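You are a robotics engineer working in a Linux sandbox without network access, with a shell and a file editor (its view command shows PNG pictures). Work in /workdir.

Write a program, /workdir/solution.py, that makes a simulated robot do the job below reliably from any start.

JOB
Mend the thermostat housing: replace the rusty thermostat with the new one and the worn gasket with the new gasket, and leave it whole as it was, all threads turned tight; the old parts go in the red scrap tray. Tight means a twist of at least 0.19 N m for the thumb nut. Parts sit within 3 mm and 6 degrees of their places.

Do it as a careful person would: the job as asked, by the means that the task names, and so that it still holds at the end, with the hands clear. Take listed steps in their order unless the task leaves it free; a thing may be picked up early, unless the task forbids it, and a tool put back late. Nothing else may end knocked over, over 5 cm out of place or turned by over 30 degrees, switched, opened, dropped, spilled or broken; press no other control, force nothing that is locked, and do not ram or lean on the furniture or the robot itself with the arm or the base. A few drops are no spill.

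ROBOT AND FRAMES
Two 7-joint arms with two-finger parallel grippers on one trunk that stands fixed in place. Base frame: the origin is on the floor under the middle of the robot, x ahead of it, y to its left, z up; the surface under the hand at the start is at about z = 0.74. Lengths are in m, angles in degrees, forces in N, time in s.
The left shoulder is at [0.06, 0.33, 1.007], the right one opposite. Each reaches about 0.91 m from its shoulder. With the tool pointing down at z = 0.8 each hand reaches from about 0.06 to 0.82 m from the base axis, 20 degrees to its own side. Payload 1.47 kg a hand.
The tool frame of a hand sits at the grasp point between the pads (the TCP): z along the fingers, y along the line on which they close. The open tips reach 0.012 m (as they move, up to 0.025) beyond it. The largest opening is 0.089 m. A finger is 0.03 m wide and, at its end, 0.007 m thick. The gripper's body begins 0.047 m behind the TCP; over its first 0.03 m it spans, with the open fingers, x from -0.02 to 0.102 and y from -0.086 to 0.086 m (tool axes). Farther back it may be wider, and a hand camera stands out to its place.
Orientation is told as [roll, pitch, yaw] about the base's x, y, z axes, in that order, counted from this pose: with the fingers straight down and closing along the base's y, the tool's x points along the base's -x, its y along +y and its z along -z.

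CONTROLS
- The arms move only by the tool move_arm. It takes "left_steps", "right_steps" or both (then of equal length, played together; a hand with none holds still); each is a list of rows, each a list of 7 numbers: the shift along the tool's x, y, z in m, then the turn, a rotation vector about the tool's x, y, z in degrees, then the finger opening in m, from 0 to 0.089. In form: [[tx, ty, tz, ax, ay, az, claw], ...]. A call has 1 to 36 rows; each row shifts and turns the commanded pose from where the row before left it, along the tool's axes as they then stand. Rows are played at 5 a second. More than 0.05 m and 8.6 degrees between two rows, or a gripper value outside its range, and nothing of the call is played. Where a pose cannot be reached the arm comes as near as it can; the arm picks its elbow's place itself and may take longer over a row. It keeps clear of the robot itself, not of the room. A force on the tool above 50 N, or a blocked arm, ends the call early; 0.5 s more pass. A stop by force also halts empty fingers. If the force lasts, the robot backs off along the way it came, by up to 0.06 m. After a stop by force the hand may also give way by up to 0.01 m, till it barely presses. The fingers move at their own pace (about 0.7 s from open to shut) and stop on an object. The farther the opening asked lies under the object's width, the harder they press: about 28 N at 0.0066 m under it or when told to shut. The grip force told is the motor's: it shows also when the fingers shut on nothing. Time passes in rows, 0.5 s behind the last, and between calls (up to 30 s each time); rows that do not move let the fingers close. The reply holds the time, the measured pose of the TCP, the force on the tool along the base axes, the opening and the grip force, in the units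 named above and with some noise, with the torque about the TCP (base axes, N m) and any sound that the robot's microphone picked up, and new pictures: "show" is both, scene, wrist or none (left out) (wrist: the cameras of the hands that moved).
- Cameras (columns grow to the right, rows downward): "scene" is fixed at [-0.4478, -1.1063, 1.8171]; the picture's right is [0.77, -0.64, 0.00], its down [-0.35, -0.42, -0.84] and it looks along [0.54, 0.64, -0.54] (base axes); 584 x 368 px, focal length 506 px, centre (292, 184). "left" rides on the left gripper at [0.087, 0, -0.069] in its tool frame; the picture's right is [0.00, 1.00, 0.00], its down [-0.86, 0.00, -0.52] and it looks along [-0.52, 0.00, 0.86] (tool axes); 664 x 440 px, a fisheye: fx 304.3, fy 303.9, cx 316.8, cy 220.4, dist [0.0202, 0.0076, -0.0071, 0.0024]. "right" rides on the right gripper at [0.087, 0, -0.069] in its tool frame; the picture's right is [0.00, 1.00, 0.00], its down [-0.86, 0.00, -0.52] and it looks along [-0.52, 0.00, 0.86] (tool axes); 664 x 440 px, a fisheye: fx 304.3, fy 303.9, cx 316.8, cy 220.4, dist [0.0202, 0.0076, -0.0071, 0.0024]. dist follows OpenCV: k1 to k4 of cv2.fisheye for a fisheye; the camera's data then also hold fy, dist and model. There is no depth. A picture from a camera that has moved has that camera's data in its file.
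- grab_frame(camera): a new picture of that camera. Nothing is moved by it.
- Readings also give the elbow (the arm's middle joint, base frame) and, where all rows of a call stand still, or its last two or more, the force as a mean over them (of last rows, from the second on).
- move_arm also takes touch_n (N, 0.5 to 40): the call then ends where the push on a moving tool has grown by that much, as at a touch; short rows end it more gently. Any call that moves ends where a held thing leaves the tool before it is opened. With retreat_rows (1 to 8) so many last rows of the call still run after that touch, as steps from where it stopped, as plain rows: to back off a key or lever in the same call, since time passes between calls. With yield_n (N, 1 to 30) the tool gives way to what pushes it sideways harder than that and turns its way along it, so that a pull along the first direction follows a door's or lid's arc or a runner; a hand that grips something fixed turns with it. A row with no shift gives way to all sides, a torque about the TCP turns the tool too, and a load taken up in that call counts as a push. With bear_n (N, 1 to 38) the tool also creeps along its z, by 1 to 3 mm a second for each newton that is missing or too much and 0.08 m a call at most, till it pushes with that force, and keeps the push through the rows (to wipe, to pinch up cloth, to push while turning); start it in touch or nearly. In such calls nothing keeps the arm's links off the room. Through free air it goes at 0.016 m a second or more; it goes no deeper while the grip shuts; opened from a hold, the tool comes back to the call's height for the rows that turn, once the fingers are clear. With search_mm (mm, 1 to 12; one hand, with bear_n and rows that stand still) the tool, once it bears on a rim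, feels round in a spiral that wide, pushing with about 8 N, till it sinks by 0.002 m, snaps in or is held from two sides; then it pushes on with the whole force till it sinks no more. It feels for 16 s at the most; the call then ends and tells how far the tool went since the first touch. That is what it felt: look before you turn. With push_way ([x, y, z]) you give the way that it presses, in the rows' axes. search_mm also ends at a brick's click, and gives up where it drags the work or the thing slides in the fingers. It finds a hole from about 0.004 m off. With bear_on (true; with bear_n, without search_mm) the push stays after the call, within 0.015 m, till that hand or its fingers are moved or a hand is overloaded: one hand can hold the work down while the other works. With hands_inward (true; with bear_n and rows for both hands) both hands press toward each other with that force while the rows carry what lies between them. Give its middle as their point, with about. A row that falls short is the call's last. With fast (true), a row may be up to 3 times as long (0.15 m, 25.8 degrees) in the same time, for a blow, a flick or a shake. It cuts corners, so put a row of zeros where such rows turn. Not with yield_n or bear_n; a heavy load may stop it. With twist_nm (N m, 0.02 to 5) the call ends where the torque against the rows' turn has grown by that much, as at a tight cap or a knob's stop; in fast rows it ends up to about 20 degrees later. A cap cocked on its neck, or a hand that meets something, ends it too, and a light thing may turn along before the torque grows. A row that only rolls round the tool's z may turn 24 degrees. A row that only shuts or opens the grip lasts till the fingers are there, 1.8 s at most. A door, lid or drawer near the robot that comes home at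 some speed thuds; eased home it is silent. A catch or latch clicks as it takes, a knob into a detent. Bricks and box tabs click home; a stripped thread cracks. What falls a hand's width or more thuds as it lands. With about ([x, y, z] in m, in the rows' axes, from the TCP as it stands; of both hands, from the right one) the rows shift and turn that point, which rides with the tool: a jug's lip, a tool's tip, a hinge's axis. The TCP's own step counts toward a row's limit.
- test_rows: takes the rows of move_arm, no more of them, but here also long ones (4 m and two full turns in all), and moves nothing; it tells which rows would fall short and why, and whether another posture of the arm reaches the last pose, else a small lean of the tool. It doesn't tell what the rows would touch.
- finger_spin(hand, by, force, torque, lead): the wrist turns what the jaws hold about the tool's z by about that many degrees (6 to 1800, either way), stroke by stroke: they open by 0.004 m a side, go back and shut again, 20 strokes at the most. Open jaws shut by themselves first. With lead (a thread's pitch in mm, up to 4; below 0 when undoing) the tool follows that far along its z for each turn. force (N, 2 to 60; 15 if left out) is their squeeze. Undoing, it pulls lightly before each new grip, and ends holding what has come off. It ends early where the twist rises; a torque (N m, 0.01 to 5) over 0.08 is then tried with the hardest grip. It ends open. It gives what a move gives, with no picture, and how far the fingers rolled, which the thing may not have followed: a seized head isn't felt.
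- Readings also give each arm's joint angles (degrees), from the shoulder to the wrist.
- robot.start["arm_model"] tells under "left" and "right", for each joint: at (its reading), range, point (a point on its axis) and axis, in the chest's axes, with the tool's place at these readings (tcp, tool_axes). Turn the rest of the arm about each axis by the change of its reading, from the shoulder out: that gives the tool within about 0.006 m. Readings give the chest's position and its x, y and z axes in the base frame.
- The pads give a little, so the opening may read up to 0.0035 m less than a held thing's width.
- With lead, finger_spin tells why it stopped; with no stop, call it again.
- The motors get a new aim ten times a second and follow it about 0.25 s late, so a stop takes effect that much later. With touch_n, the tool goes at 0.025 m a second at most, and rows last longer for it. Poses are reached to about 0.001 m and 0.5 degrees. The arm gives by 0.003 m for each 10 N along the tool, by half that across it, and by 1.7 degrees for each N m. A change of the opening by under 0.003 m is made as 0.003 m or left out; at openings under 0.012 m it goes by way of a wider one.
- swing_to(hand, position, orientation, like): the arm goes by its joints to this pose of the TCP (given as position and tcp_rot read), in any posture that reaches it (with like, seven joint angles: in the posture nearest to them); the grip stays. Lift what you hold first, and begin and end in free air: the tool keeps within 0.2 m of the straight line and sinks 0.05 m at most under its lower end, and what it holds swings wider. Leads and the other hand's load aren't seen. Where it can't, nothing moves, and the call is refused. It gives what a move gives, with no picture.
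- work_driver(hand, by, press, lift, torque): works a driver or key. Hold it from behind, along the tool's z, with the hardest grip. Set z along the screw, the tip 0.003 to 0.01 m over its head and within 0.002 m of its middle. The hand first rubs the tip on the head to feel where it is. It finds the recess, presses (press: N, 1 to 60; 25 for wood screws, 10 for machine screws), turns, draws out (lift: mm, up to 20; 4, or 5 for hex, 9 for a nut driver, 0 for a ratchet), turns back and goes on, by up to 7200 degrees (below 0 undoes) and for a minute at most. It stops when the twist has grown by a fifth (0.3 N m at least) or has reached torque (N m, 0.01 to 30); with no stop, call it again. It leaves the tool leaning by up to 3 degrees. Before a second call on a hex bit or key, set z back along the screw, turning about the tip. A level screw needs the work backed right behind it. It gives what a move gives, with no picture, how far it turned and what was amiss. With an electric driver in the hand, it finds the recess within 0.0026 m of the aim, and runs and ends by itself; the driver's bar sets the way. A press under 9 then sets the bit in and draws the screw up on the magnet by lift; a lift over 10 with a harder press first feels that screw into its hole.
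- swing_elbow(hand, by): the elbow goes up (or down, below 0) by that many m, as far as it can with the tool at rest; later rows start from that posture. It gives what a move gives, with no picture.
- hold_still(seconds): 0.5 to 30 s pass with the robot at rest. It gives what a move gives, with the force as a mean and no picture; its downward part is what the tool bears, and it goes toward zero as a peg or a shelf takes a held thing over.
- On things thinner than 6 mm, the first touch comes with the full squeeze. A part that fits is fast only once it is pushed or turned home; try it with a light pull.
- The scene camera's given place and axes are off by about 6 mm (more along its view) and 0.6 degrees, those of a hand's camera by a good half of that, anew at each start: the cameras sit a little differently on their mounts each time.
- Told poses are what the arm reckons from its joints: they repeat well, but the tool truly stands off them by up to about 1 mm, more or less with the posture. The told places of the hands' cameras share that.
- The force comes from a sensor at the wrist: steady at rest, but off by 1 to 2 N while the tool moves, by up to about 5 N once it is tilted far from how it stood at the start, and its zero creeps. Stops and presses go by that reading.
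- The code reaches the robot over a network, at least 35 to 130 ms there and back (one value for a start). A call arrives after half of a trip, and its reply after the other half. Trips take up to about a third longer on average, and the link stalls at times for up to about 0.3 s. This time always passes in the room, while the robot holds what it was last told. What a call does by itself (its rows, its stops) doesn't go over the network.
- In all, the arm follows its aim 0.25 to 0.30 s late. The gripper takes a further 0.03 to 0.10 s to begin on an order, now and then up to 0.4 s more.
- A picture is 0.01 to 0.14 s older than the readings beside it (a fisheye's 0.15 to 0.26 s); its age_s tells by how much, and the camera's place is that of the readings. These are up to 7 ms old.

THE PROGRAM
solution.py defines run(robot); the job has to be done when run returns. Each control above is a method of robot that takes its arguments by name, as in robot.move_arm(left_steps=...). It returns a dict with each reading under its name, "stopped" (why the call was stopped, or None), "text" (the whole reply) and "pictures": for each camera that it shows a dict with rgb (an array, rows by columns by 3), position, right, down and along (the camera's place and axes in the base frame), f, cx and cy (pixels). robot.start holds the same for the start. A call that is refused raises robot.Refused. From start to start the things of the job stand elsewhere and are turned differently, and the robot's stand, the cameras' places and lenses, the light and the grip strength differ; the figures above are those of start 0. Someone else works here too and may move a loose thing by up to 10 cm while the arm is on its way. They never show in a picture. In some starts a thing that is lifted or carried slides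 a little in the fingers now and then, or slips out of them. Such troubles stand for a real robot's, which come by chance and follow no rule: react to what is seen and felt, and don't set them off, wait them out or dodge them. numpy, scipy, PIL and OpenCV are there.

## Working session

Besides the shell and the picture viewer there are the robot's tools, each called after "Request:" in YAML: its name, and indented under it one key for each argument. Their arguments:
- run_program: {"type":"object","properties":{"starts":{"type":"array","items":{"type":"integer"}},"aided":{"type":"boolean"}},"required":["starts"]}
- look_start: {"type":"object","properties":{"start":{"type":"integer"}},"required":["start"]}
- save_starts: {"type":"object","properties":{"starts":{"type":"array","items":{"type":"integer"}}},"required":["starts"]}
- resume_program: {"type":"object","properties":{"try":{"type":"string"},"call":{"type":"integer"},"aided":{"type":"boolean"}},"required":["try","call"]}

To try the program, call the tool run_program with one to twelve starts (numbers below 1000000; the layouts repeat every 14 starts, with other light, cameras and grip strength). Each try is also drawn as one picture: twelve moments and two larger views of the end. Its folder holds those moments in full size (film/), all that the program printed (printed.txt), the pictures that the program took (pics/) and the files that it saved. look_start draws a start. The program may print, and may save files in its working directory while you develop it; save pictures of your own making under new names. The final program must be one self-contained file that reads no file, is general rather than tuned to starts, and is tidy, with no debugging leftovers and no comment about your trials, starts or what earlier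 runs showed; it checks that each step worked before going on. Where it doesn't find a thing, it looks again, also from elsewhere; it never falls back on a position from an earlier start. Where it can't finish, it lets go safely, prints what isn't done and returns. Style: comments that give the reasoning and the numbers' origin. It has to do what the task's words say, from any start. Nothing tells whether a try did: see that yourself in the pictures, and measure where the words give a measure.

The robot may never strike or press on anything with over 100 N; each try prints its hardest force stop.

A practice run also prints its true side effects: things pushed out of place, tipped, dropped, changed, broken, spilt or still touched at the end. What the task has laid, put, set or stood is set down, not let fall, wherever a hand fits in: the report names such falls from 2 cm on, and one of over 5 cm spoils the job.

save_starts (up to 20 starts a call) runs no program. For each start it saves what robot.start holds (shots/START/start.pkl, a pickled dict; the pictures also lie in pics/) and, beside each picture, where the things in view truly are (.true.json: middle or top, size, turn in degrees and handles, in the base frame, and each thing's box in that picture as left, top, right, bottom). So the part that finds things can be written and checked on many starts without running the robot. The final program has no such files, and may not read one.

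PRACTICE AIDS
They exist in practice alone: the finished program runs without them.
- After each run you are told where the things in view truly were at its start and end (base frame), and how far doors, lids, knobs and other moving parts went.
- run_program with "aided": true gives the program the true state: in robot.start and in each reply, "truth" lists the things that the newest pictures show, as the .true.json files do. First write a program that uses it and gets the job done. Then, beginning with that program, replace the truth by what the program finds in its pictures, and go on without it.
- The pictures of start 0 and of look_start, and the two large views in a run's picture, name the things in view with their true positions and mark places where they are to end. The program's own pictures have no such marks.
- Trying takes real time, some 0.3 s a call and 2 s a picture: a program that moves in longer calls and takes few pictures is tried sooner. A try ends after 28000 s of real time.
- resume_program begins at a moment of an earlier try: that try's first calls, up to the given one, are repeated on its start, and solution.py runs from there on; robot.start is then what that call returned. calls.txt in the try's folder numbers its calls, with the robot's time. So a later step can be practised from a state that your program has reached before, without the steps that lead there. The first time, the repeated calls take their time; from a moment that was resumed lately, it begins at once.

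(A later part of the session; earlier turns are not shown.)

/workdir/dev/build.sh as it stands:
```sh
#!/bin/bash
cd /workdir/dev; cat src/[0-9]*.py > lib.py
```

```bash
cd /workdir/dev; sed -n 1400,1640p lib.py
```

```text
# Handling parts
# ---------------------------------------------------------------------------

PITCH = 1.25 * MM  # of the M8 studs
# Where a part that missed is tried next, in mm from where it was seen to belong.
OFFSETS = [(0, 0), (0, 0), *ring(1.1, corners=4)]


class Mechanic(Mover):
    def study_housing(self):
        """Fix the housing's pose and this hand's camera together, from two opposite sides."""
        hand, bench = self.hand, self.bench
        views = self.look_round(bench.housing.frame[:3, 3] + Z * 0.06, 0.16)
        covers, spread = bench.others(bench.housing), spread_of(4, 0.5, 0.1, 1)
        rough = settle(HOUSING, bench.housing.frame, views, spread, covers)
        fit = refine(HOUSING, rough, views, spread, covers,
                     finger_views=[View(view.picture, view.mount, view.tool, None) for view in views])
        if fit.score < 0.8 * bench.housing.bar:
            raise Mishap("the housing does not look as it should from near by")
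        self.place_housing(fit.frame)
        hand.housing = fit.frame
        return views

    def place_housing(self, frame):
        """A better pose for the housing carries the parts in it along."""
        bench = self.bench
        for part in bench.parts:
            if bench.seated(part):
                part.frame = frame @ inverse(bench.housing.frame) @ part.frame
        bench.housing.frame = frame

    def take_over(self, hand):
        self.use(hand)
        if hand.housing is None:
            self.study_housing()
        self.place_housing(hand.housing)

    def find(self, thing):
        """Look for a thing where it was last, then from ever farther off; what is found gets a closer look."""
        bench = self.bench
        grid = [np.array([x, y, BENCH]) for x in (0.42, 0.66) for y in (-0.5, -0.25, 0, 0.25, 0.5)]
        first = grid[2] if thing.last is None else np.array([*thing.last[:2], BENCH])
        for point in [first] + sorted(grid, key=lambda point: np.linalg.norm(point - first)):
            # Changing hands has to save 10 cm of reach.
            reaches = [np.linalg.norm(point - hand.arm.shoulder) - 0.1 * (hand is self.hand) for hand in self.hands]
            self.use(self.hands[np.argmin(reaches)])
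            if thing in bench.parts:
                fit = bench.fit_lost(thing, self.look_round(point, 0.22), point, 0.22)
                if fit.score > 0.7 * thing.bar:
                    middle = carry_points(fit.frame, thing.shape.middle)
                    fit = bench.fit_lost(thing, self.look_round(middle, 0.08 + thing.shape.radius), middle, 0.04)
            else:
                fit = bench.fit_upright(thing, self.look_round(point, OVERHEAD - BENCH), point, 0.4)
            thing.frame = fit.frame
            if fit.score >= thing.bar * (0.7 if thing in bench.parts and bench.seated(thing) else 0.85):
                return
            thing.frame = None
        raise Trouble(f"the {thing.name} is nowhere to be seen")

    def take_hold(self, part, way):
        """Shut the fingers on a part; gives its pose in the hand."""
        self.take_over(way.hand)
        hand, bench, grip = self.hand, self.bench, way.grip
        part.frame = way.source
        hand.set_opening(grip.opening)
        tool = grip.poses(part, way.source)[0]
        self.head_for(grip.hover(tool), tool)
        # Nobody moves what sits in the housing, and little of it may be seen; the fingers will tell.
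        (bench.track if bench.seated(part) else bench.confirm)(part, self.look())
        shift, angle = apart(part.frame, way.source)
        if shift > 0.015 or angle > 15:
            raise Mishap("it has been moved")
        tool, held = grip.poses(part, part.frame)
        hand.home_in(grip.hover(tool))
        hand.grip, down = grip, (tool - lifted(tool, 1))[:3, 3]
        touched = (hand.feel(down * (HOVER - 0.01), 5 * MM, 5) or hand.feel(down * 0.01, 2 * MM, 3)
                   or hand.slide(grip.porch))
        if touched and apart(hand.tool(), tool)[0] > 3 * MM:
            fault = "something is in the way of the fingers"
        else:
            hand.set_opening(max(grip.width - 0.01, SHUT))  # this far under its width, a part gets a firm squeeze
            if hand.gripping():
                return held
            fault = "the fingers missed it"
        self.failed.append(tool)
        part.lose()
        raise Mishap(fault)

    def pick(self, part, way):
        held, hand = self.take_hold(part, way), way.hand
        if self.bench.on_stud(part):
            self.unscrew(part)
        hand.part, hand.held = part, held
        part.frame = hand.tool() @ hand.held
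        hand.slide(-way.grip.porch)
        if hand.feel(Z * rise(part, part.frame), 4 * MM, 15):
            raise Mishap("it is caught on something")

    def see_hold(self, view):
        """See how the part sits in the fingers now, if that can be made out.

        It can slide and swing in the plane of the pads."""
        hand = self.hand
        pads = hand.tool() @ pose(Z * 0.017)
        spread = np.array([2 * MM, 0.5 * MM, 2 * MM, 1, 4, 0 if isinstance(hand.part, Nut) else 1]) + 1e-9
        seen = self.bench.track(hand.part, view, spread, pads) or self.bench.track(hand.part, view, 4 * spread, pads)
        hand.held = inverse(hand.tool()) @ hand.part.frame
        return seen

    def check_hold(self, view):
        if not self.see_hold(view):
            raise Mishap("it sits badly in the fingers")

    def tool_for(self, frame, height):
        return shifted(frame, Z * height) @ inverse(self.hand.held)

    def let_go(self):
        hand = self.hand
        grip, hand.part, hand.grip = hand.grip, None, None
        hand.set_opening(grip.opening)
        hand.slide(-grip.porch)
        hand.feel((lifted(hand.aim, HOVER) - hand.aim)[:3, 3], 5 * MM, 8)

    def set_down(self, part, goal, base=None):
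        """Stand the held part at goal, on the bench or in a base that may have been moved meanwhile."""
        hand, bench = self.hand, self.bench
        for _ in range(3):
            self.head_for(self.tool_for(goal, HOVER), hand.grip.poses(part, goal)[0])
            view = self.look()
            seen = self.see_hold(view)
            if not base:
                break
            before = base.frame
            bench.confirm(base, view)
            base.frame = min(base.alike(base.frame), key=lambda frame: apart(frame, before)[1])
            goal = base.frame @ inverse(before) @ goal
            if apart(base.frame, before)[0] < 0.01:
                break
        hand.go(self.tool_for(goal, HOVER))
        if not hand.feel(-Z * (HOVER - 0.008), 5 * MM, 5):
            hand.feel(-Z * 0.014, 1.5 * MM, 2.5)
        if seen and part.frame[2, 3] - goal[2, 3] > 0.01:
            hand.feel(Z * 0.04, 5 * MM, 15)
            bench.bare[tuple(bench.cell_of(goal[:3, 3]))] = 0
            raise Mishap("something lies where it was to go")
        self.let_go()
        part.frame = pose((*part.frame[:2, 3], goal[2, 3]), goal[:3, :3])
        if fallen(goal):
            part.lose()  # it may roll or tip over
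        else:
            bench.confirm(part, self.look())

    def line_up(self, part, goal, offset):
        """Hold the part just over its way in, judging part and housing by the same picture."""
        hand, bench = self.hand, self.bench
        seat = inverse(bench.housing.frame) @ goal
        view = self.look()
        self.check_hold(view)
        housing = bench.best_fit(bench.housing, [hand.housing], [view], spread_of(0.3, 0.1, 0, 0.1)).frame
        goal = shifted(housing @ seat, np.array([*offset, 0]) * MM)
        hand.home_in(self.tool_for(goal, part.mouth + 4 * MM))
        return goal

    def approach(self, part, goal):
        """Bring the held part over the studs, then straight down to just over its way in.

        It gives the seat as this arm reckons it, turned like goal."""
        goal = min(part.alike(self.bench.seat_of(part)), key=lambda seat: apart(seat, goal)[1])
        self.travel(self.tool_for(goal, rise(part, goal)))
        self.check_hold(self.look())
        self.hand.go(self.tool_for(goal, rise(part, goal)))
        self.hand.feel((self.tool_for(goal, part.mouth + 5 * MM) - self.hand.aim)[:3, 3], 4 * MM, 4)
        return goal

    def insert(self, part, goal):
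        hand = self.hand
        goal = self.approach(part, goal)
        for tries, offset in enumerate(OFFSETS):
            self.line_up(part, goal, offset)
            hand.feel(-Z * (part.mouth + 8 * MM), 1.2 * MM, 3)
            # A part that hangs askew touches early though it is in. After two misses
            # it is let go even so, and the picture tells.
            if part.frame[2, 3] - goal[2, 3] < (1.8 if tries < 2 else 4) * MM:
                self.let_go()
                part.frame = goal
                self.bench.confirm(part, self.look(), spread_of(2, 0.3, 0, 2))
                return
            hand.go(shifted(hand.aim, Z * (goal[2, 3] + part.mouth + 5 * MM - part.frame[2, 3])))
        raise Mishap("it does not go in")

    # -- the thumb nuts --

    def over_stud(self, nut):
        """The pose for turning a nut, with the gripper's body high enough to pass over the spout.

        Upright, the finger links would all but brush the spout's end, so the hand leans 2 degrees away."""
        head = carry_points(self.bench.seat_of(nut), Z * 27 * MM)
        to_spout = unit((carry_points(self.bench.housing.frame, X * 0.035) - head) * (1, 1, 0))
        axes = self.hand.aim[:3, :3]
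        return backed(pose(head, turn(swing_between(axes[:, 2], 0.035 * to_spout - Z)) @ axes), 22 * MM)

    def regrip(self, nut, way, opening):
        """Open, wind the wrist back for a whole stroke and take the nut again."""
        hand = self.hand
        hand.set_opening(hand.grip.opening)
        lift = 5 * MM
        hand.play(hand.rows_to(backed(self.over_stud(nut), lift)) + roll_rows(-way * hand.roll_room(-way))
                  + [(0, 0, lift, 0, 0, 0)])
        hand.set_opening(opening)
        if not hand.gripping():
            nut.lose()
            raise Mishap("it is not on its stud")

    def holds_on(self):
        """Pull at the nut: a thread stops the hand, a free nut comes along."""
        return self.hand.feel(Z * 10 * MM, MM, 7)

    def unscrew(self, nut):
        hand = self.hand
        # The thread is some 7 turns long, and a stroke nearly one.
        for strokes in range(14):
            self.regrip(nut, -1, hand.grip.width - 0.01 if strokes else SHUT)
            hand.play(roll_rows(-hand.roll_room(-1), PITCH))
            if not self.holds_on():
                return
        raise Trouble(f"the {nut.name} does not come off")

    def screw_on(self, nut, goal):
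        hand = self.hand
        # It arrives with the wrist wound back, so that the first stroke is a long one.
        goal = min(nut.alike(goal), key=lambda frame: abs(hand.arm.roll_room(
            hand.arm.posture(self.tool_for(frame, rise(nut, frame))), -1) - 15))
        goal = self.approach(nut, goal)
        for offset in OFFSETS:
            aim = self.line_up(nut, goal, offset)
            hand.feel(-Z * 10 * MM, MM, 3)
            tool = shifted(hand.aim, -Z * 1.5 * MM)  # the arm's give makes that a push of some 5 N
            # 29 rows of 8 degrees, about the stud even if the nut sits a little askew in the fingers.
            step = inverse(tool) @ nudged(tool, np.array([0, 0, -PITCH * 8 / 360, 0, 0, -8]), pose(aim[:3, 3]))
            stroke = [(*step[:3, 3], *turn_vector(step[:3, :3]))] * 29
            hand.play(hand.rows_to(tool) + stroke + [(0, 0, -1.5 * MM, 0, 0, 0)])
```

```bash
cd /workdir/dev; sed -n 1640,1880p lib.py
```

```text
            hand.play(hand.rows_to(tool) + stroke + [(0, 0, -1.5 * MM, 0, 0, 0)])
            if self.holds_on():
                hand.part = None
                return self.run_down(nut)
            hand.play(roll_rows(-8 * len(stroke)))
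            hand.go(self.tool_for(goal, nut.mouth + 5 * MM))
        raise Mishap("its thread does not catch")

    def run_down(self, nut):
        """Spin a nut down with a light grip. Where it stops, a hard grip shows if that is its seat."""
        hand = self.hand
        for strokes in range(1, 15):
            self.regrip(nut, 1, hand.grip.width - 3 * MM)
            if hand.play(roll_rows(hand.roll_room(1), PITCH), twist_nm=0.16) and self.tighten(nut):
                # The 8 mm of thread take 6 to 7 strokes.
                if strokes < 5:
                    raise Mishap("it binds before it is down")
                nut.frame = self.bench.seat_of(nut)
                return self.let_go()
        raise Mishap("it does not come down")

    def tighten(self, nut):
        """Turn a nut on slowly with the hardest grip; True once the twist is over the job's 0.19 N m.

        It aims at 0.3 N m. Weak pads slip over the knurl before that; a second turn,
        from a fresh grip, then has to prove 0.21 N m."""
        row = (0, 0, 0, 0, 0, 4)
        for twist in (0.3, 0.21):
            self.regrip(nut, 1, SHUT)
            if self.hand.play([row] * 16, twist_nm=twist):
                # The wrist lags by 0.25 s, so it runs 5 degrees past a stop and then comes back.
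                # It may take the nut along; two more rows make up for that.
                self.hand.play([row] * 2)
                return True
        return False


# ---------------------------------------------------------------------------
# The job
# ---------------------------------------------------------------------------

class Job(Mechanic):
    def persist(self, name, attempt):
        """Make attempts until one tells that all is done."""
        self.failed = []
        for _ in range(14):
            try:
                if attempt():
                    return
            except Mishap as mishap:
                print(f"{name}: {mishap}; trying again")
                self.free_hand()
        raise Trouble(f"all tries with the {name} failed")

    def free_hand(self):
        """After a mishap: set down what is held, or else draw the open fingers back."""
        hand = self.hand
        for _ in range(3):
            part = hand.part
            if part:
                goals = (self.easiest(hand, hand.grip, part, frames)
                         for frames in self.bench_places(part, part.attitude(), part.middle()))
                goal = next((goal for goal in goals if goal is not None), None)
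                with suppress(Mishap):
                    if goal is not None:
                        self.set_down(part, goal)
        if hand.part:
            # With no good place in reach, it goes down on whatever is under it.
            with suppress(Mishap):
                hand.feel(Z * (BENCH - hand.part.underside(hand.part.frame)), 4 * MM, 4)
                hand.part.lose()
        if hand.grip:
            self.let_go()

    def survey(self):
        """Find the things of the job, the big ones first, as they hide or mimic the small ones."""
        bench, views = self.bench, []
        for hand in self.hands:
            align_camera(hand.view(None))
            views.append(hand.view(WIDE))
        for thing in (bench.leaflet, bench.housing):
            bench.search(thing, views)
        if bench.housing.frame is not None:
            bench.assemble(bench.housing.frame)
        for thing in (bench.tray, bench.new_gasket, bench.new_thermostat):
            bench.search(thing, views)
        for view in views:
            bench.note(view)
        self.hand = self.hands[1]
        self.persist("housing", self.inspect_housing)

    def inspect_housing(self):
        bench = self.bench
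        self.use(self.hands[0])
        for thing in (bench.leaflet, bench.housing):
            if thing.frame is None:
                self.find(thing)
        bench.assemble(bench.housing.frame)
        try:
            views = self.study_housing()
        except Mishap:
            bench.housing.lose()
            raise
        # The housing is the same both ways round; the outlet has to go back with its spout as it is.
        seats = [frame @ bench.outlet.seat for frame in bench.housing.alike(bench.housing.frame)]
        seat = bench.best_fit(bench.outlet, seats, views, spread_of(1, 0, 0, 0.5)).frame
        self.hand.housing = min(bench.housing.alike(bench.housing.frame), key=lambda frame: apart(frame, seat)[1])
        bench.assemble(self.hand.housing)
        return True

    def bench_places(self, part, attitude=np.eye(4), near=None, most=60):
        """Bare places, by default in front of the housing, where both hands reach best; each nut on its side."""
        if near is None:
            housing = self.bench.housing.middle()
            near = housing - X * 0.14 + 2.3 * (self.bench.seat_of(part)[:3, 3] - housing)
        return ([spun(yaw, spot) @ attitude for yaw in range(0, 360, 15)]
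                for spot in islice(self.bench.spots(part, near), most))

    def bring(self, part, places, put, done, square=False):
        """Take a part to one of places() and put it there, until done(part).

        Where no hand can do it in one go, the part is set down on the way and taken anew.
        If the usual grips do not get at it, it is first pinched out of its corner."""
        def direct(frame):
            return self.plan(part, frame, part.grips_at(frame, square), places())

        def detour():
            spots = list(self.bench_places(part, part.attitude()))
            good = ([frame for frame in frames if direct(frame)] for frames in spots)
            return (self.plan(part, part.frame, part.grips_at(part.frame, False), good)
                    or self.plan(part, part.frame, part.pinches(), chain(islice(good, 6), spots[:12])))

        def attempt():
            for thing in (part, self.bench.tray):
                if thing.frame is None:
                    self.find(thing)
            # What has merely fallen into its place is put there properly, if a hand gets at it.
            by_luck, part.slipped = part.slipped, False
            if done(part) and not (by_luck and direct(part.frame)):
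                return True
            if square and fallen(part.frame):
                return self.stand_up(part)
            way = direct(part.frame)
            stop = way or detour()
            if not stop:
                return self.make_room(part)
            self.pick(part, stop)
            return put(part, way.goal) if way else self.set_down(part, stop.goal)

        self.persist(part.name, attempt)

    def make_room(self, part):
        """No grip gets at a part: move the nearest loose one away from it, and start afresh."""
        bench, place = self.bench, part.frame
        self.failed = []
        loose = [other for other in bench.parts if other is not part and other.frame is not None
                 and apart(other.frame, place)[0] < 0.14 and not bench.seated(other) and not bench.in_tray(other)]
        for other in sorted(loose, key=lambda other: apart(other.frame, place)[0]):
            way = self.plan(other, other.frame, other.grips_at(other.frame, False), (
                frames for frames in self.bench_places(other, other.attitude()) if apart(frames[0], place)[0] > 0.16))
            if way:
                self.pick(other, way)
                return self.set_down(other, way.goal)
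        part.lose()
        raise Mishap("it seems to be out of reach")

    def stand_up(self, part):
        """The hand can turn a fallen part by some 90 degrees at a time."""
        def places():
            return (frames for tilt in part.stages if tilt < tilt_of(part.frame) - 20
                    for frames in self.bench_places(part, part.resting(tilt, part.hinge_side(part.frame)), most=5))

        self.bring(part, places, self.set_down, lambda part: not fallen(part.frame))

    def lay_aside(self, part):
        self.bring(part, partial(self.bench_places, part), self.set_down, self.bench.laid_aside, square=True)

    def scrap(self, part):
        bench = self.bench

        def places():
            # The gasket goes to one end of the tray, which leaves the other to the thermostat.
            xs, ys, stride = ((-28, 28), (-7, 0, 7), 90) if isinstance(part, Gasket) else ((-70, 70), (-30, 0, 30), 30)
            frames = [bench.tray.frame @ spun(yaw, np.array([x, y, 4]) * MM) @ part.attitude()
                      for x in xs for y in ys for yaw in range(0, 360, stride)]
            return [[frame for frame in frames if clearance(part.shape, frame, bench.others(part)) > 5 * MM]]

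        self.bring(part, places, partial(self.set_down, base=bench.tray), bench.in_tray)

    def install(self, part):
        bench = self.bench
        self.bring(part, lambda: [part.alike(bench.seat_of(part))],
                   self.screw_on if isinstance(part, Nut) else self.insert, bench.seated, square=True)

    def check_nut(self, nut):
        """Try a nut again: the gasket settles under the second one."""
        def attempt():
            self.install(nut)
            way = self.plan(nut, nut.frame, nut.grips_at(nut.frame, True), [nut.alike(nut.frame)])
            if not way:
                raise Trouble(f"the {nut.name} is out of reach")
            self.take_hold(nut, way)
            tight = self.tighten(nut)
            self.let_go()
            return tight

        self.persist(nut.name, attempt)

    def steps(self):
        bench = self.bench
        return ([("find the things of the job", self.survey)]
                + [(words.format(part.name), partial(action, part)) for words, action, parts in (
                    ("take off the {}", self.lay_aside, (*bench.nuts, bench.outlet)),
                    ("scrap the {}", self.scrap, (bench.old_gasket, bench.old_thermostat)),
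                    ("fit the {}", self.install, (bench.new_thermostat, bench.new_gasket, bench.outlet, *bench.nuts)),
                    ("make sure that the {} is tight", self.check_nut, bench.nuts)) for part in parts])

    def mend(self):
        steps = self.steps()
        try:
            while steps:
                steps[0][1]()
                steps.pop(0)
            print("The housing is mended.")
        except Trouble as trouble:
            print(f"Stopped, because {trouble}. Not done: {'; '.join(words for words, _ in steps)}.")
        with suppress(Trouble):
            self.free_hand()
            self.park()


def run(robot):
    Job(robot).mend()
```

```bash
cd /workdir/dev; ./build.sh; cp lib.py ../solution.py; cd ..; python3 -c "import solution"; awk 'length>120' solution.py | wc -l; wc -l solution.py; md5sum solution.py; cp -r dev/src dev/src_bak5
```

```text
0
1872 solution.py
22e97142f60fd2ebb7ced4319645f867  solution.py
```

Request:
run_program:
  starts: [312,313,314,315,316,317,318,319,320,321,322,323]

```text
start 312: the program ran to its end; ended at 752 s after 407 calls; force stops 0; side effects: none; picture: runs/035_start312/film.png
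truly, at the start (base frame, m): new thermostat middle [0.485, 0.088, 0.763], turned -166.0 degrees; new gasket middle [0.628, -0.265, 0.757], turned -63.0 degrees; water outlet middle [0.6, 0.17, 0.855], turned -90.0 degrees; thumb nut middle [0.595, 0.224, 0.834], turned -90.0 degrees; thumb nut middle [0.595, 0.116, 0.834], turned -90.0 degrees; worn gasket middle [0.595, 0.17, 0.81], turned -90.0 degrees; red scrap tray top [0.562, 0.42, 0.744], turned -50.0 degrees; drilled block middle [0.575, -0.04, 0.756], turned -90.0 degrees; belt pulley middle [0.467, -0.23, 0.749], turned -92.0 degrees; ribbed board middle [0.652, -0.212, 0.748], turned -67.0 degrees
truly, at the end (base frame, m): new gasket middle [0.595, 0.169, 0.81], turned -90.0 degrees; water outlet middle [0.6, 0.17, 0.855], turned -90.0 degrees; thumb nut middle [0.595, 0.224, 0.834], turned -31.0 degrees; thumb nut middle [0.595, 0.116, 0.834], turned 13.0 degrees; rusty thermostat middle [0.494, 0.455, 0.767], turned -81.0 degrees; worn gasket middle [0.581, 0.4, 0.75], turned -50.0 degrees; red scrap tray top [0.562, 0.42, 0.744], turned -50.0 degrees; red scrap tray middle [0.562, 0.42, 0.752], turned -50.0 degrees; belt pulley middle [0.467, -0.23, 0.749], turned -92.0 degrees
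The housing is mended.

start 313: the program ran to its end; ended at 729 s after 396 calls; force stops 0; side effects: none; picture: runs/035_start313/film.png
truly, at the start (base frame, m): new thermostat middle [0.611, -0.225, 0.763], turned -79.0 degrees; new gasket middle [0.596, -0.473, 0.757], turned 90.0 degrees; water outlet middle [0.55, -0.03, 0.855], turned -90.0 degrees; thumb nut middle [0.545, 0.024, 0.834], turned -90.0 degrees; thumb nut middle [0.545, -0.084, 0.834], turned -90.0 degrees; worn gasket middle [0.545, -0.03, 0.81], turned -90.0 degrees; red scrap tray top [0.61, 0.244, 0.744], turned -72.0 degrees; drilled block middle [0.525, -0.24, 0.756], turned -90.0 degrees
truly, at the end (base frame, m): new gasket middle [0.545, -0.029, 0.81], turned 90.0 degrees; water outlet middle [0.549, -0.03, 0.855], turned -90.0 degrees; thumb nut middle [0.545, 0.024, 0.834], turned 51.0 degrees; thumb nut middle [0.545, -0.084, 0.834], turned 56.0 degrees; rusty thermostat middle [0.603, 0.168, 0.767], turned -72.0 degrees; worn gasket middle [0.602, 0.27, 0.75], turned 108.0 degrees; red scrap tray top [0.61, 0.244, 0.744], turned -72.0 degrees; belt pulley middle [0.417, -0.43, 0.749], turned -92.0 degrees; ribbed board middle [0.555, -0.416, 0.748], turned -60.0 degrees
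The housing is mended.

start 314: the program ran to its end; ended at 878 s after 431 calls; force stops 0; side effects: none; picture: runs/035_start314/film.png
truly, at the start (base frame, m): new thermostat middle [0.466, 0.053, 0.763], turned 147.0 degrees; new gasket middle [0.678, -0.242, 0.757], turned 103.0 degrees; water outlet middle [0.65, 0.17, 0.855], turned -90.0 degrees; thumb nut middle [0.645, 0.224, 0.834], turned -90.0 degrees; thumb nut middle [0.645, 0.116, 0.834], turned -90.0 degrees; worn gasket middle [0.645, 0.17, 0.81], turned -90.0 degrees; red scrap tray top [0.751, 0.452, 0.744], turned -121.0 degrees; belt pulley middle [0.517, -0.23, 0.749], turned -92.0 degrees
truly, at the end (base frame, m): new gasket middle [0.645, 0.169, 0.81], turned -90.0 degrees; water outlet middle [0.65, 0.17, 0.855], turned -90.0 degrees; thumb nut middle [0.645, 0.224, 0.834], turned -24.0 degrees; thumb nut middle [0.645, 0.116, 0.834], turned 89.0 degrees; rusty thermostat middle [0.76, 0.528, 0.767], turned -1.0 degrees; worn gasket middle [0.743, 0.425, 0.75], turned -121.0 degrees; red scrap tray top [0.751, 0.452, 0.744], turned -121.0 degrees
new gasket: it has been moved; trying again
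The housing is mended.

start 315: the program ran to its end; ended at 865 s after 430 calls; force stops 0; side effects: none; picture: runs/035_start315/film.png
truly, at the start (base frame, m): new thermostat middle [0.501, 0.038, 0.763], turned 118.0 degrees; new gasket middle [0.761, -0.246, 0.757], turned 158.0 degrees; water outlet middle [0.65, 0.17, 0.855], turned -90.0 degrees; thumb nut middle [0.645, 0.224, 0.834], turned -90.0 degrees; thumb nut middle [0.645, 0.116, 0.834], turned -90.0 degrees; worn gasket middle [0.645, 0.17, 0.81], turned -90.0 degrees; red scrap tray top [0.76, 0.404, 0.744], turned -112.0 degrees; belt pulley middle [0.517, -0.23, 0.749], turned -92.0 degrees; drilled block middle [0.625, -0.04, 0.756], turned -90.0 degrees
truly, at the end (base frame, m): new gasket middle [0.644, 0.17, 0.81], turned -90.0 degrees; water outlet middle [0.65, 0.171, 0.855], turned -90.0 degrees; thumb nut middle [0.645, 0.224, 0.834], turned -70.0 degrees; thumb nut middle [0.645, 0.116, 0.834], turned 54.0 degrees; rusty thermostat middle [0.757, 0.48, 0.767], turned -21.0 degrees; worn gasket middle [0.756, 0.373, 0.75], turned -112.0 degrees
The housing is mended.

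start 316: the program ran to its end; ended at 798 s after 403 calls; force stops 0; side effects: none; picture: runs/035_start316/film.png
truly, at the start (base frame, m): new thermostat middle [0.41, -0.083, 0.763], turned -2.0 degrees; new gasket middle [0.734, -0.363, 0.755], turned -59.0 degrees; water outlet middle [0.6, 0.07, 0.855], turned -90.0 degrees; thumb nut middle [0.595, 0.124, 0.834], turned -90.0 degrees; thumb nut middle [0.595, 0.016, 0.834], turned -90.0 degrees; worn gasket middle [0.595, 0.07, 0.81], turned -90.0 degrees; red scrap tray top [0.602, 0.318, 0.744], turned -77.0 degrees; drilled block middle [0.575, -0.14, 0.756], turned -90.0 degrees; belt pulley middle [0.467, -0.33, 0.749], turned -92.0 degrees
truly, at the end (base frame, m): new gasket middle [0.595, 0.071, 0.81], turned -90.0 degrees; water outlet middle [0.6, 0.07, 0.855], turned -90.0 degrees; thumb nut middle [0.595, 0.124, 0.834], turned 3.0 degrees; thumb nut middle [0.595, 0.016, 0.834], turned 90.0 degrees; rusty thermostat middle [0.589, 0.243, 0.767], turned -77.0 degrees; worn gasket middle [0.597, 0.345, 0.75], turned -77.0 degrees; belt pulley middle [0.467, -0.33, 0.749], turned -92.0 degrees
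The housing is mended.

start 317: the program ran to its end; ended at 810 s after 412 calls; force stops 0; side effects: none; picture: runs/035_start317/film.png
truly, at the start (base frame, m): new thermostat middle [0.485, -0.355, 0.763], turned 122.0 degrees; new gasket middle [0.542, -0.5, 0.762], turned 105.0 degrees; water outlet middle [0.6, -0.03, 0.855], turned -90.0 degrees; thumb nut middle [0.595, 0.024, 0.834], turned -90.0 degrees; thumb nut middle [0.595, -0.084, 0.834], turned -90.0 degrees; worn gasket middle [0.595, -0.03, 0.81], turned -90.0 degrees; red scrap tray top [0.664, 0.199, 0.744], turned -54.0 degrees; drilled block middle [0.575, -0.24, 0.756], turned -90.0 degrees; belt pulley middle [0.495, -0.5, 0.749], turned -69.0 degrees
truly, at the end (base frame, m): new gasket middle [0.595, -0.03, 0.81], turned 90.0 degrees; water outlet middle [0.6, -0.03, 0.855], turned -90.0 degrees; thumb nut middle [0.595, 0.024, 0.834], turned 77.0 degrees; thumb nut middle [0.595, -0.084, 0.834], turned 40.0 degrees; rusty thermostat middle [0.681, 0.124, 0.767], turned -85.0 degrees; worn gasket middle [0.649, 0.222, 0.75], turned -55.0 degrees; red scrap tray top [0.664, 0.199, 0.744], turned -54.0 degrees; belt pulley middle [0.495, -0.5, 0.749], turned -69.0 degrees; ribbed board middle [0.597, -0.427, 0.748], turned -66.0 degrees
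The housing is mended.

start 318: the program ran to its end; ended at 849 s after 457 calls; force stops 0; side effects: none; picture: runs/035_start318/film.png
truly, at the start (base frame, m): new thermostat middle [0.799, 0.015, 0.763], turned 4.0 degrees; new gasket middle [0.737, -0.276, 0.762], turned -70.0 degrees; water outlet middle [0.7, 0.12, 0.855], turned -90.0 degrees; thumb nut middle [0.695, 0.174, 0.834], turned -90.0 degrees; thumb nut middle [0.695, 0.066, 0.834], turned -90.0 degrees; worn gasket middle [0.695, 0.12, 0.81], turned -90.0 degrees; red scrap tray top [0.638, 0.387, 0.744], turned -100.0 degrees
truly, at the end (base frame, m): new gasket middle [0.695, 0.12, 0.81], turned 90.0 degrees; water outlet middle [0.7, 0.121, 0.855], turned -90.0 degrees; thumb nut middle [0.695, 0.174, 0.834], turned 34.0 degrees; thumb nut middle [0.695, 0.066, 0.834], turned 70.0 degrees; rusty thermostat middle [0.655, 0.312, 0.767], turned -70.0 degrees; worn gasket middle [0.644, 0.416, 0.75], turned -100.0 degrees; red scrap tray top [0.638, 0.387, 0.744], turned -100.0 degrees
new thermostat: it has been moved; trying again
left thumb nut: the fingers missed it; trying again
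The housing is mended.

start 319: the program ran to its end; ended at 848 s after 436 calls; force stops 0; side effects: none; picture: runs/035_start319/film.png
truly, at the start (base frame, m): new thermostat middle [0.426, -0.1, 0.763], turned -71.0 degrees; new gasket middle [0.556, -0.389, 0.757], turned 34.0 degrees; water outlet middle [0.6, 0.02, 0.855], turned -90.0 degrees; thumb nut middle [0.595, 0.074, 0.834], turned -90.0 degrees; thumb nut middle [0.595, -0.034, 0.834], turned -90.0 degrees; worn gasket middle [0.595, 0.02, 0.81], turned -90.0 degrees; red scrap tray top [0.484, 0.298, 0.744], turned -59.0 degrees; red scrap tray middle [0.484, 0.298, 0.752], turned -59.0 degrees; drilled block middle [0.575, -0.19, 0.756], turned -90.0 degrees
truly, at the end (base frame, m): new gasket middle [0.595, 0.021, 0.81], turned 90.0 degrees; water outlet middle [0.6, 0.021, 0.855], turned -90.0 degrees; thumb nut middle [0.595, 0.074, 0.834], turned 2.0 degrees; thumb nut middle [0.595, -0.034, 0.834], turned 101.0 degrees; rusty thermostat middle [0.473, 0.375, 0.767], turned -89.0 degrees; worn gasket middle [0.493, 0.271, 0.75], turned -59.0 degrees; red scrap tray top [0.484, 0.298, 0.744], turned -59.0 degrees; belt pulley middle [0.467, -0.38, 0.749], turned -92.0 degrees; red scrap tray middle [0.484, 0.298, 0.752], turned -59.0 degrees
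right thumb nut: it slipped out of the fingers; trying again
The housing is mended.

start 320: the program ran to its end; ended at 775 s after 421 calls; force stops 0; side effects: none; picture: runs/035_start320/film.png
truly, at the start (base frame, m): new thermostat middle [0.449, 0.012, 0.763], turned -144.0 degrees; new gasket middle [0.802, -0.242, 0.757], turned 39.0 degrees; water outlet middle [0.7, 0.17, 0.855], turned -90.0 degrees; thumb nut middle [0.695, 0.224, 0.834], turned -90.0 degrees; thumb nut middle [0.695, 0.116, 0.834], turned -90.0 degrees; worn gasket middle [0.695, 0.17, 0.81], turned -90.0 degrees; red scrap tray top [0.643, 0.434, 0.744], turned -104.0 degrees
truly, at the end (base frame, m): new gasket middle [0.695, 0.169, 0.81], turned 90.0 degrees; water outlet middle [0.7, 0.17, 0.855], turned -90.0 degrees; thumb nut middle [0.695, 0.224, 0.834], turned -102.0 degrees; thumb nut middle [0.695, 0.116, 0.834], turned 54.0 degrees; rusty thermostat middle [0.69, 0.495, 0.767], turned -74.0 degrees; worn gasket middle [0.644, 0.405, 0.75], turned -104.0 degrees; red scrap tray top [0.643, 0.434, 0.744], turned -104.0 degrees
The housing is mended.

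start 321: the program ran to its end; ended at 786 s after 416 calls; force stops 0; side effects: none; picture: runs/035_start321/film.png
truly, at the start (base frame, m): new thermostat middle [0.501, -0.192, 0.763], turned -157.0 degrees; new gasket middle [0.612, -0.436, 0.758], turned 137.0 degrees; water outlet middle [0.65, -0.03, 0.855], turned -90.0 degrees; thumb nut middle [0.645, 0.024, 0.834], turned -90.0 degrees; thumb nut middle [0.645, -0.084, 0.834], turned -90.0 degrees; worn gasket middle [0.645, -0.03, 0.81], turned -90.0 degrees; red scrap tray top [0.575, 0.235, 0.744], turned -75.0 degrees
truly, at the end (base frame, m): new thermostat middle [0.645, -0.029, 0.798], turned -90.0 degrees; new gasket middle [0.644, -0.03, 0.81], turned 90.0 degrees; water outlet middle [0.65, -0.03, 0.855], turned -90.0 degrees; thumb nut middle [0.645, 0.024, 0.834], turned 87.0 degrees; thumb nut middle [0.645, -0.084, 0.834], turned 42.0 degrees; rusty thermostat middle [0.586, 0.31, 0.767], turned -106.0 degrees; worn gasket middle [0.584, 0.207, 0.75], turned -75.0 degrees; red scrap tray top [0.575, 0.235, 0.744], turned -75.0 degrees; belt pulley middle [0.517, -0.43, 0.749], turned -92.0 degrees
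The housing is mended.

start 322: the program ran to its end; ended at 794 s after 413 calls; force stops 0; side effects: none; picture: runs/035_start322/film.png
truly, at the start (base frame, m): new thermostat middle [0.439, -0.057, 0.763], turned 178.0 degrees; new gasket middle [0.487, -0.345, 0.746], turned -150.0 degrees; water outlet middle [0.65, 0.12, 0.855], turned -90.0 degrees; thumb nut middle [0.645, 0.174, 0.834], turned -90.0 degrees; thumb nut middle [0.645, 0.066, 0.834], turned -90.0 degrees; worn gasket middle [0.645, 0.12, 0.81], turned -90.0 degrees; red scrap tray top [0.567, 0.419, 0.744], turned -60.0 degrees
truly, at the end (base frame, m): new gasket middle [0.645, 0.12, 0.81], turned 90.0 degrees; water outlet middle [0.649, 0.12, 0.855], turned -90.0 degrees; thumb nut middle [0.645, 0.174, 0.834], turned -8.0 degrees; thumb nut middle [0.645, 0.066, 0.834], turned 91.0 degrees; rusty thermostat middle [0.533, 0.48, 0.767], turned -90.0 degrees; worn gasket middle [0.581, 0.394, 0.75], turned -60.0 degrees; red scrap tray top [0.567, 0.419, 0.744], turned -60.0 degrees; belt pulley middle [0.393, -0.318, 0.749], turned -71.0 degrees; red scrap tray middle [0.567, 0.419, 0.752], turned -60.0 degrees; ribbed board middle [0.499, -0.25, 0.748], turned -69.0 degrees
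rusty thermostat: the rusty thermostat is not where it was; trying again
The housing is mended.

start 323: the program ran to its end; ended at 737 s after 396 calls; force stops 0; side effects: none; picture: runs/035_start323/film.png
truly, at the start (base frame, m): new thermostat middle [0.668, -0.269, 0.763], turned -130.0 degrees; new gasket middle [0.605, -0.451, 0.758], turned 163.0 degrees; water outlet middle [0.6, -0.03, 0.855], turned -90.0 degrees; thumb nut middle [0.595, 0.024, 0.834], turned -90.0 degrees; thumb nut middle [0.595, -0.084, 0.834], turned -90.0 degrees; worn gasket middle [0.595, -0.03, 0.81], turned -90.0 degrees; red scrap tray top [0.586, 0.217, 0.744], turned -69.0 degrees; drilled block middle [0.575, -0.24, 0.756], turned -90.0 degrees; belt pulley middle [0.467, -0.43, 0.749], turned -92.0 degrees; red scrap tray middle [0.586, 0.217, 0.752], turned -69.0 degrees; ribbed board middle [0.597, -0.393, 0.748], turned -92.0 degrees
truly, at the end (base frame, m): new gasket middle [0.595, -0.03, 0.81], turned 90.0 degrees; water outlet middle [0.6, -0.03, 0.855], turned -90.0 degrees; thumb nut middle [0.595, 0.024, 0.834], turned 57.0 degrees; thumb nut middle [0.595, -0.084, 0.834], turned 152.0 degrees; rusty thermostat middle [0.639, 0.164, 0.767], turned -70.0 degrees; worn gasket middle [0.578, 0.244, 0.75], turned -69.0 degrees; red scrap tray top [0.586, 0.217, 0.744], turned -69.0 degrees; belt pulley middle [0.467, -0.43, 0.749], turned -92.0 degrees
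new gasket: it has been moved; trying again
The housing is mended.
```

```bash
cd /workdir/runs; ls 035_start318 035_start318/film; ls 035_start318/pics | wc -l; head -c 1500 035_start318/calls.txt; echo; tail -25 035_start318/calls.txt | cut -c1-220
```

```text
035_start318:
calls.txt
film
film.png
pics
printed.txt
solution.py

035_start318/film:
00_0s.png
01_41s.png
02_64s.png
03_103s.png
04_148s.png
05_209s.png
06_263s.png
07_366s.png
08_507s.png
09_659s.png
10_732s.png
11_849s.png
108
1 9.1 s swing_to
2 11.4 s swing_to
3 12.2 s move_arm
4 16.6 s swing_to
5 17.4 s move_arm
6 19.5 s move_arm
7 20.6 s swing_to
8 21.5 s swing_to
9 22.3 s move_arm
10 23.4 s move_arm
11 24.4 s move_arm
12 25.3 s move_arm
13 26.3 s move_arm
14 28.7 s move_arm
15 30.3 s move_arm
16 31.3 s move_arm
17 32.2 s move_arm
18 35.4 s move_arm
19 36.4 s move_arm
20 39.6 s move_arm
21 41.5 s move_arm
22 42.4 s move_arm
23 46.0 s move_arm
24 47.0 s move_arm
25 50.4 s move_arm
26 52.5 s move_arm
27 53.5 s move_arm
28 57.1 s move_arm
29 58.1 s move_arm
30 61.3 s move_arm
31 62.7 s move_arm
32 63.7 s move_arm
33 67.3 s move_arm
34 68.3 s move_arm
35 71.5 s move_arm
36 73.3 s move_arm
37 74.3 s move_arm
38 77.8 s move_arm
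39 78.8 s move_arm
40 82.2 s move_arm
41 84.1 s move_arm
42 85.0 s move_arm
43 88.6 s move_arm
44 89.6 s move_arm
45 92.8 s move_arm
46 94.5 s move_arm
47 95.5 s move_arm
48 99.0 s move_arm
49 100.0 s move_arm
50 103.4 s move_arm
51 105.2 s move_arm
52 106.2 s move_arm
53 109.8 s move_arm
54 110.8 s move_arm
55 114.2 s move_arm
56 117.0 s move_arm
57 118.8 s move_arm
58 121.2 s swing_to
59 122.0 s move_arm
60 122.9 s move_arm
61 125.5 s move_arm
62 127.8 s move_arm
63 128.7 s move_arm
64 131.5 s move_arm
65 132.3 s move_arm
66 134.3 s swing_to
67 136.4 s swing_to
68 137.3 s swing_to
69 138.1 s move_arm
70 139.2 s move_arm
71 140.2 s move_arm
72 141.1 s move_arm
73 142.1 s move_arm
74 144.5 s move_arm
75 146.1 s move_arm
76 147.3 s move_arm
77 148.2 s move_arm
78 151.8 s move_ar
433 810.1 s move_arm
434 811.1 s move_arm
435 812.1 s move_arm
436 813.5 s move_arm
437 814.4 s move_arm
438 815.9 s move_arm
439 816.9 s move_arm
440 817.9 s move_arm
441 820.8 s move_arm
442 822.5 s swing_to
443 824.5 s swing_to
444 825.4 s swing_to
445 827.0 s move_arm
446 828.1 s move_arm
447 830.5 s move_arm
448 832.1 s move_arm
449 833.2 s move_arm
450 834.4 s move_arm
451 835.8 s move_arm
452 836.8 s move_arm
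453 837.7 s move_arm
454 838.7 s move_arm
455 839.7 s move_arm
456 842.5 s move_arm
457 848.5 s swing_to
```

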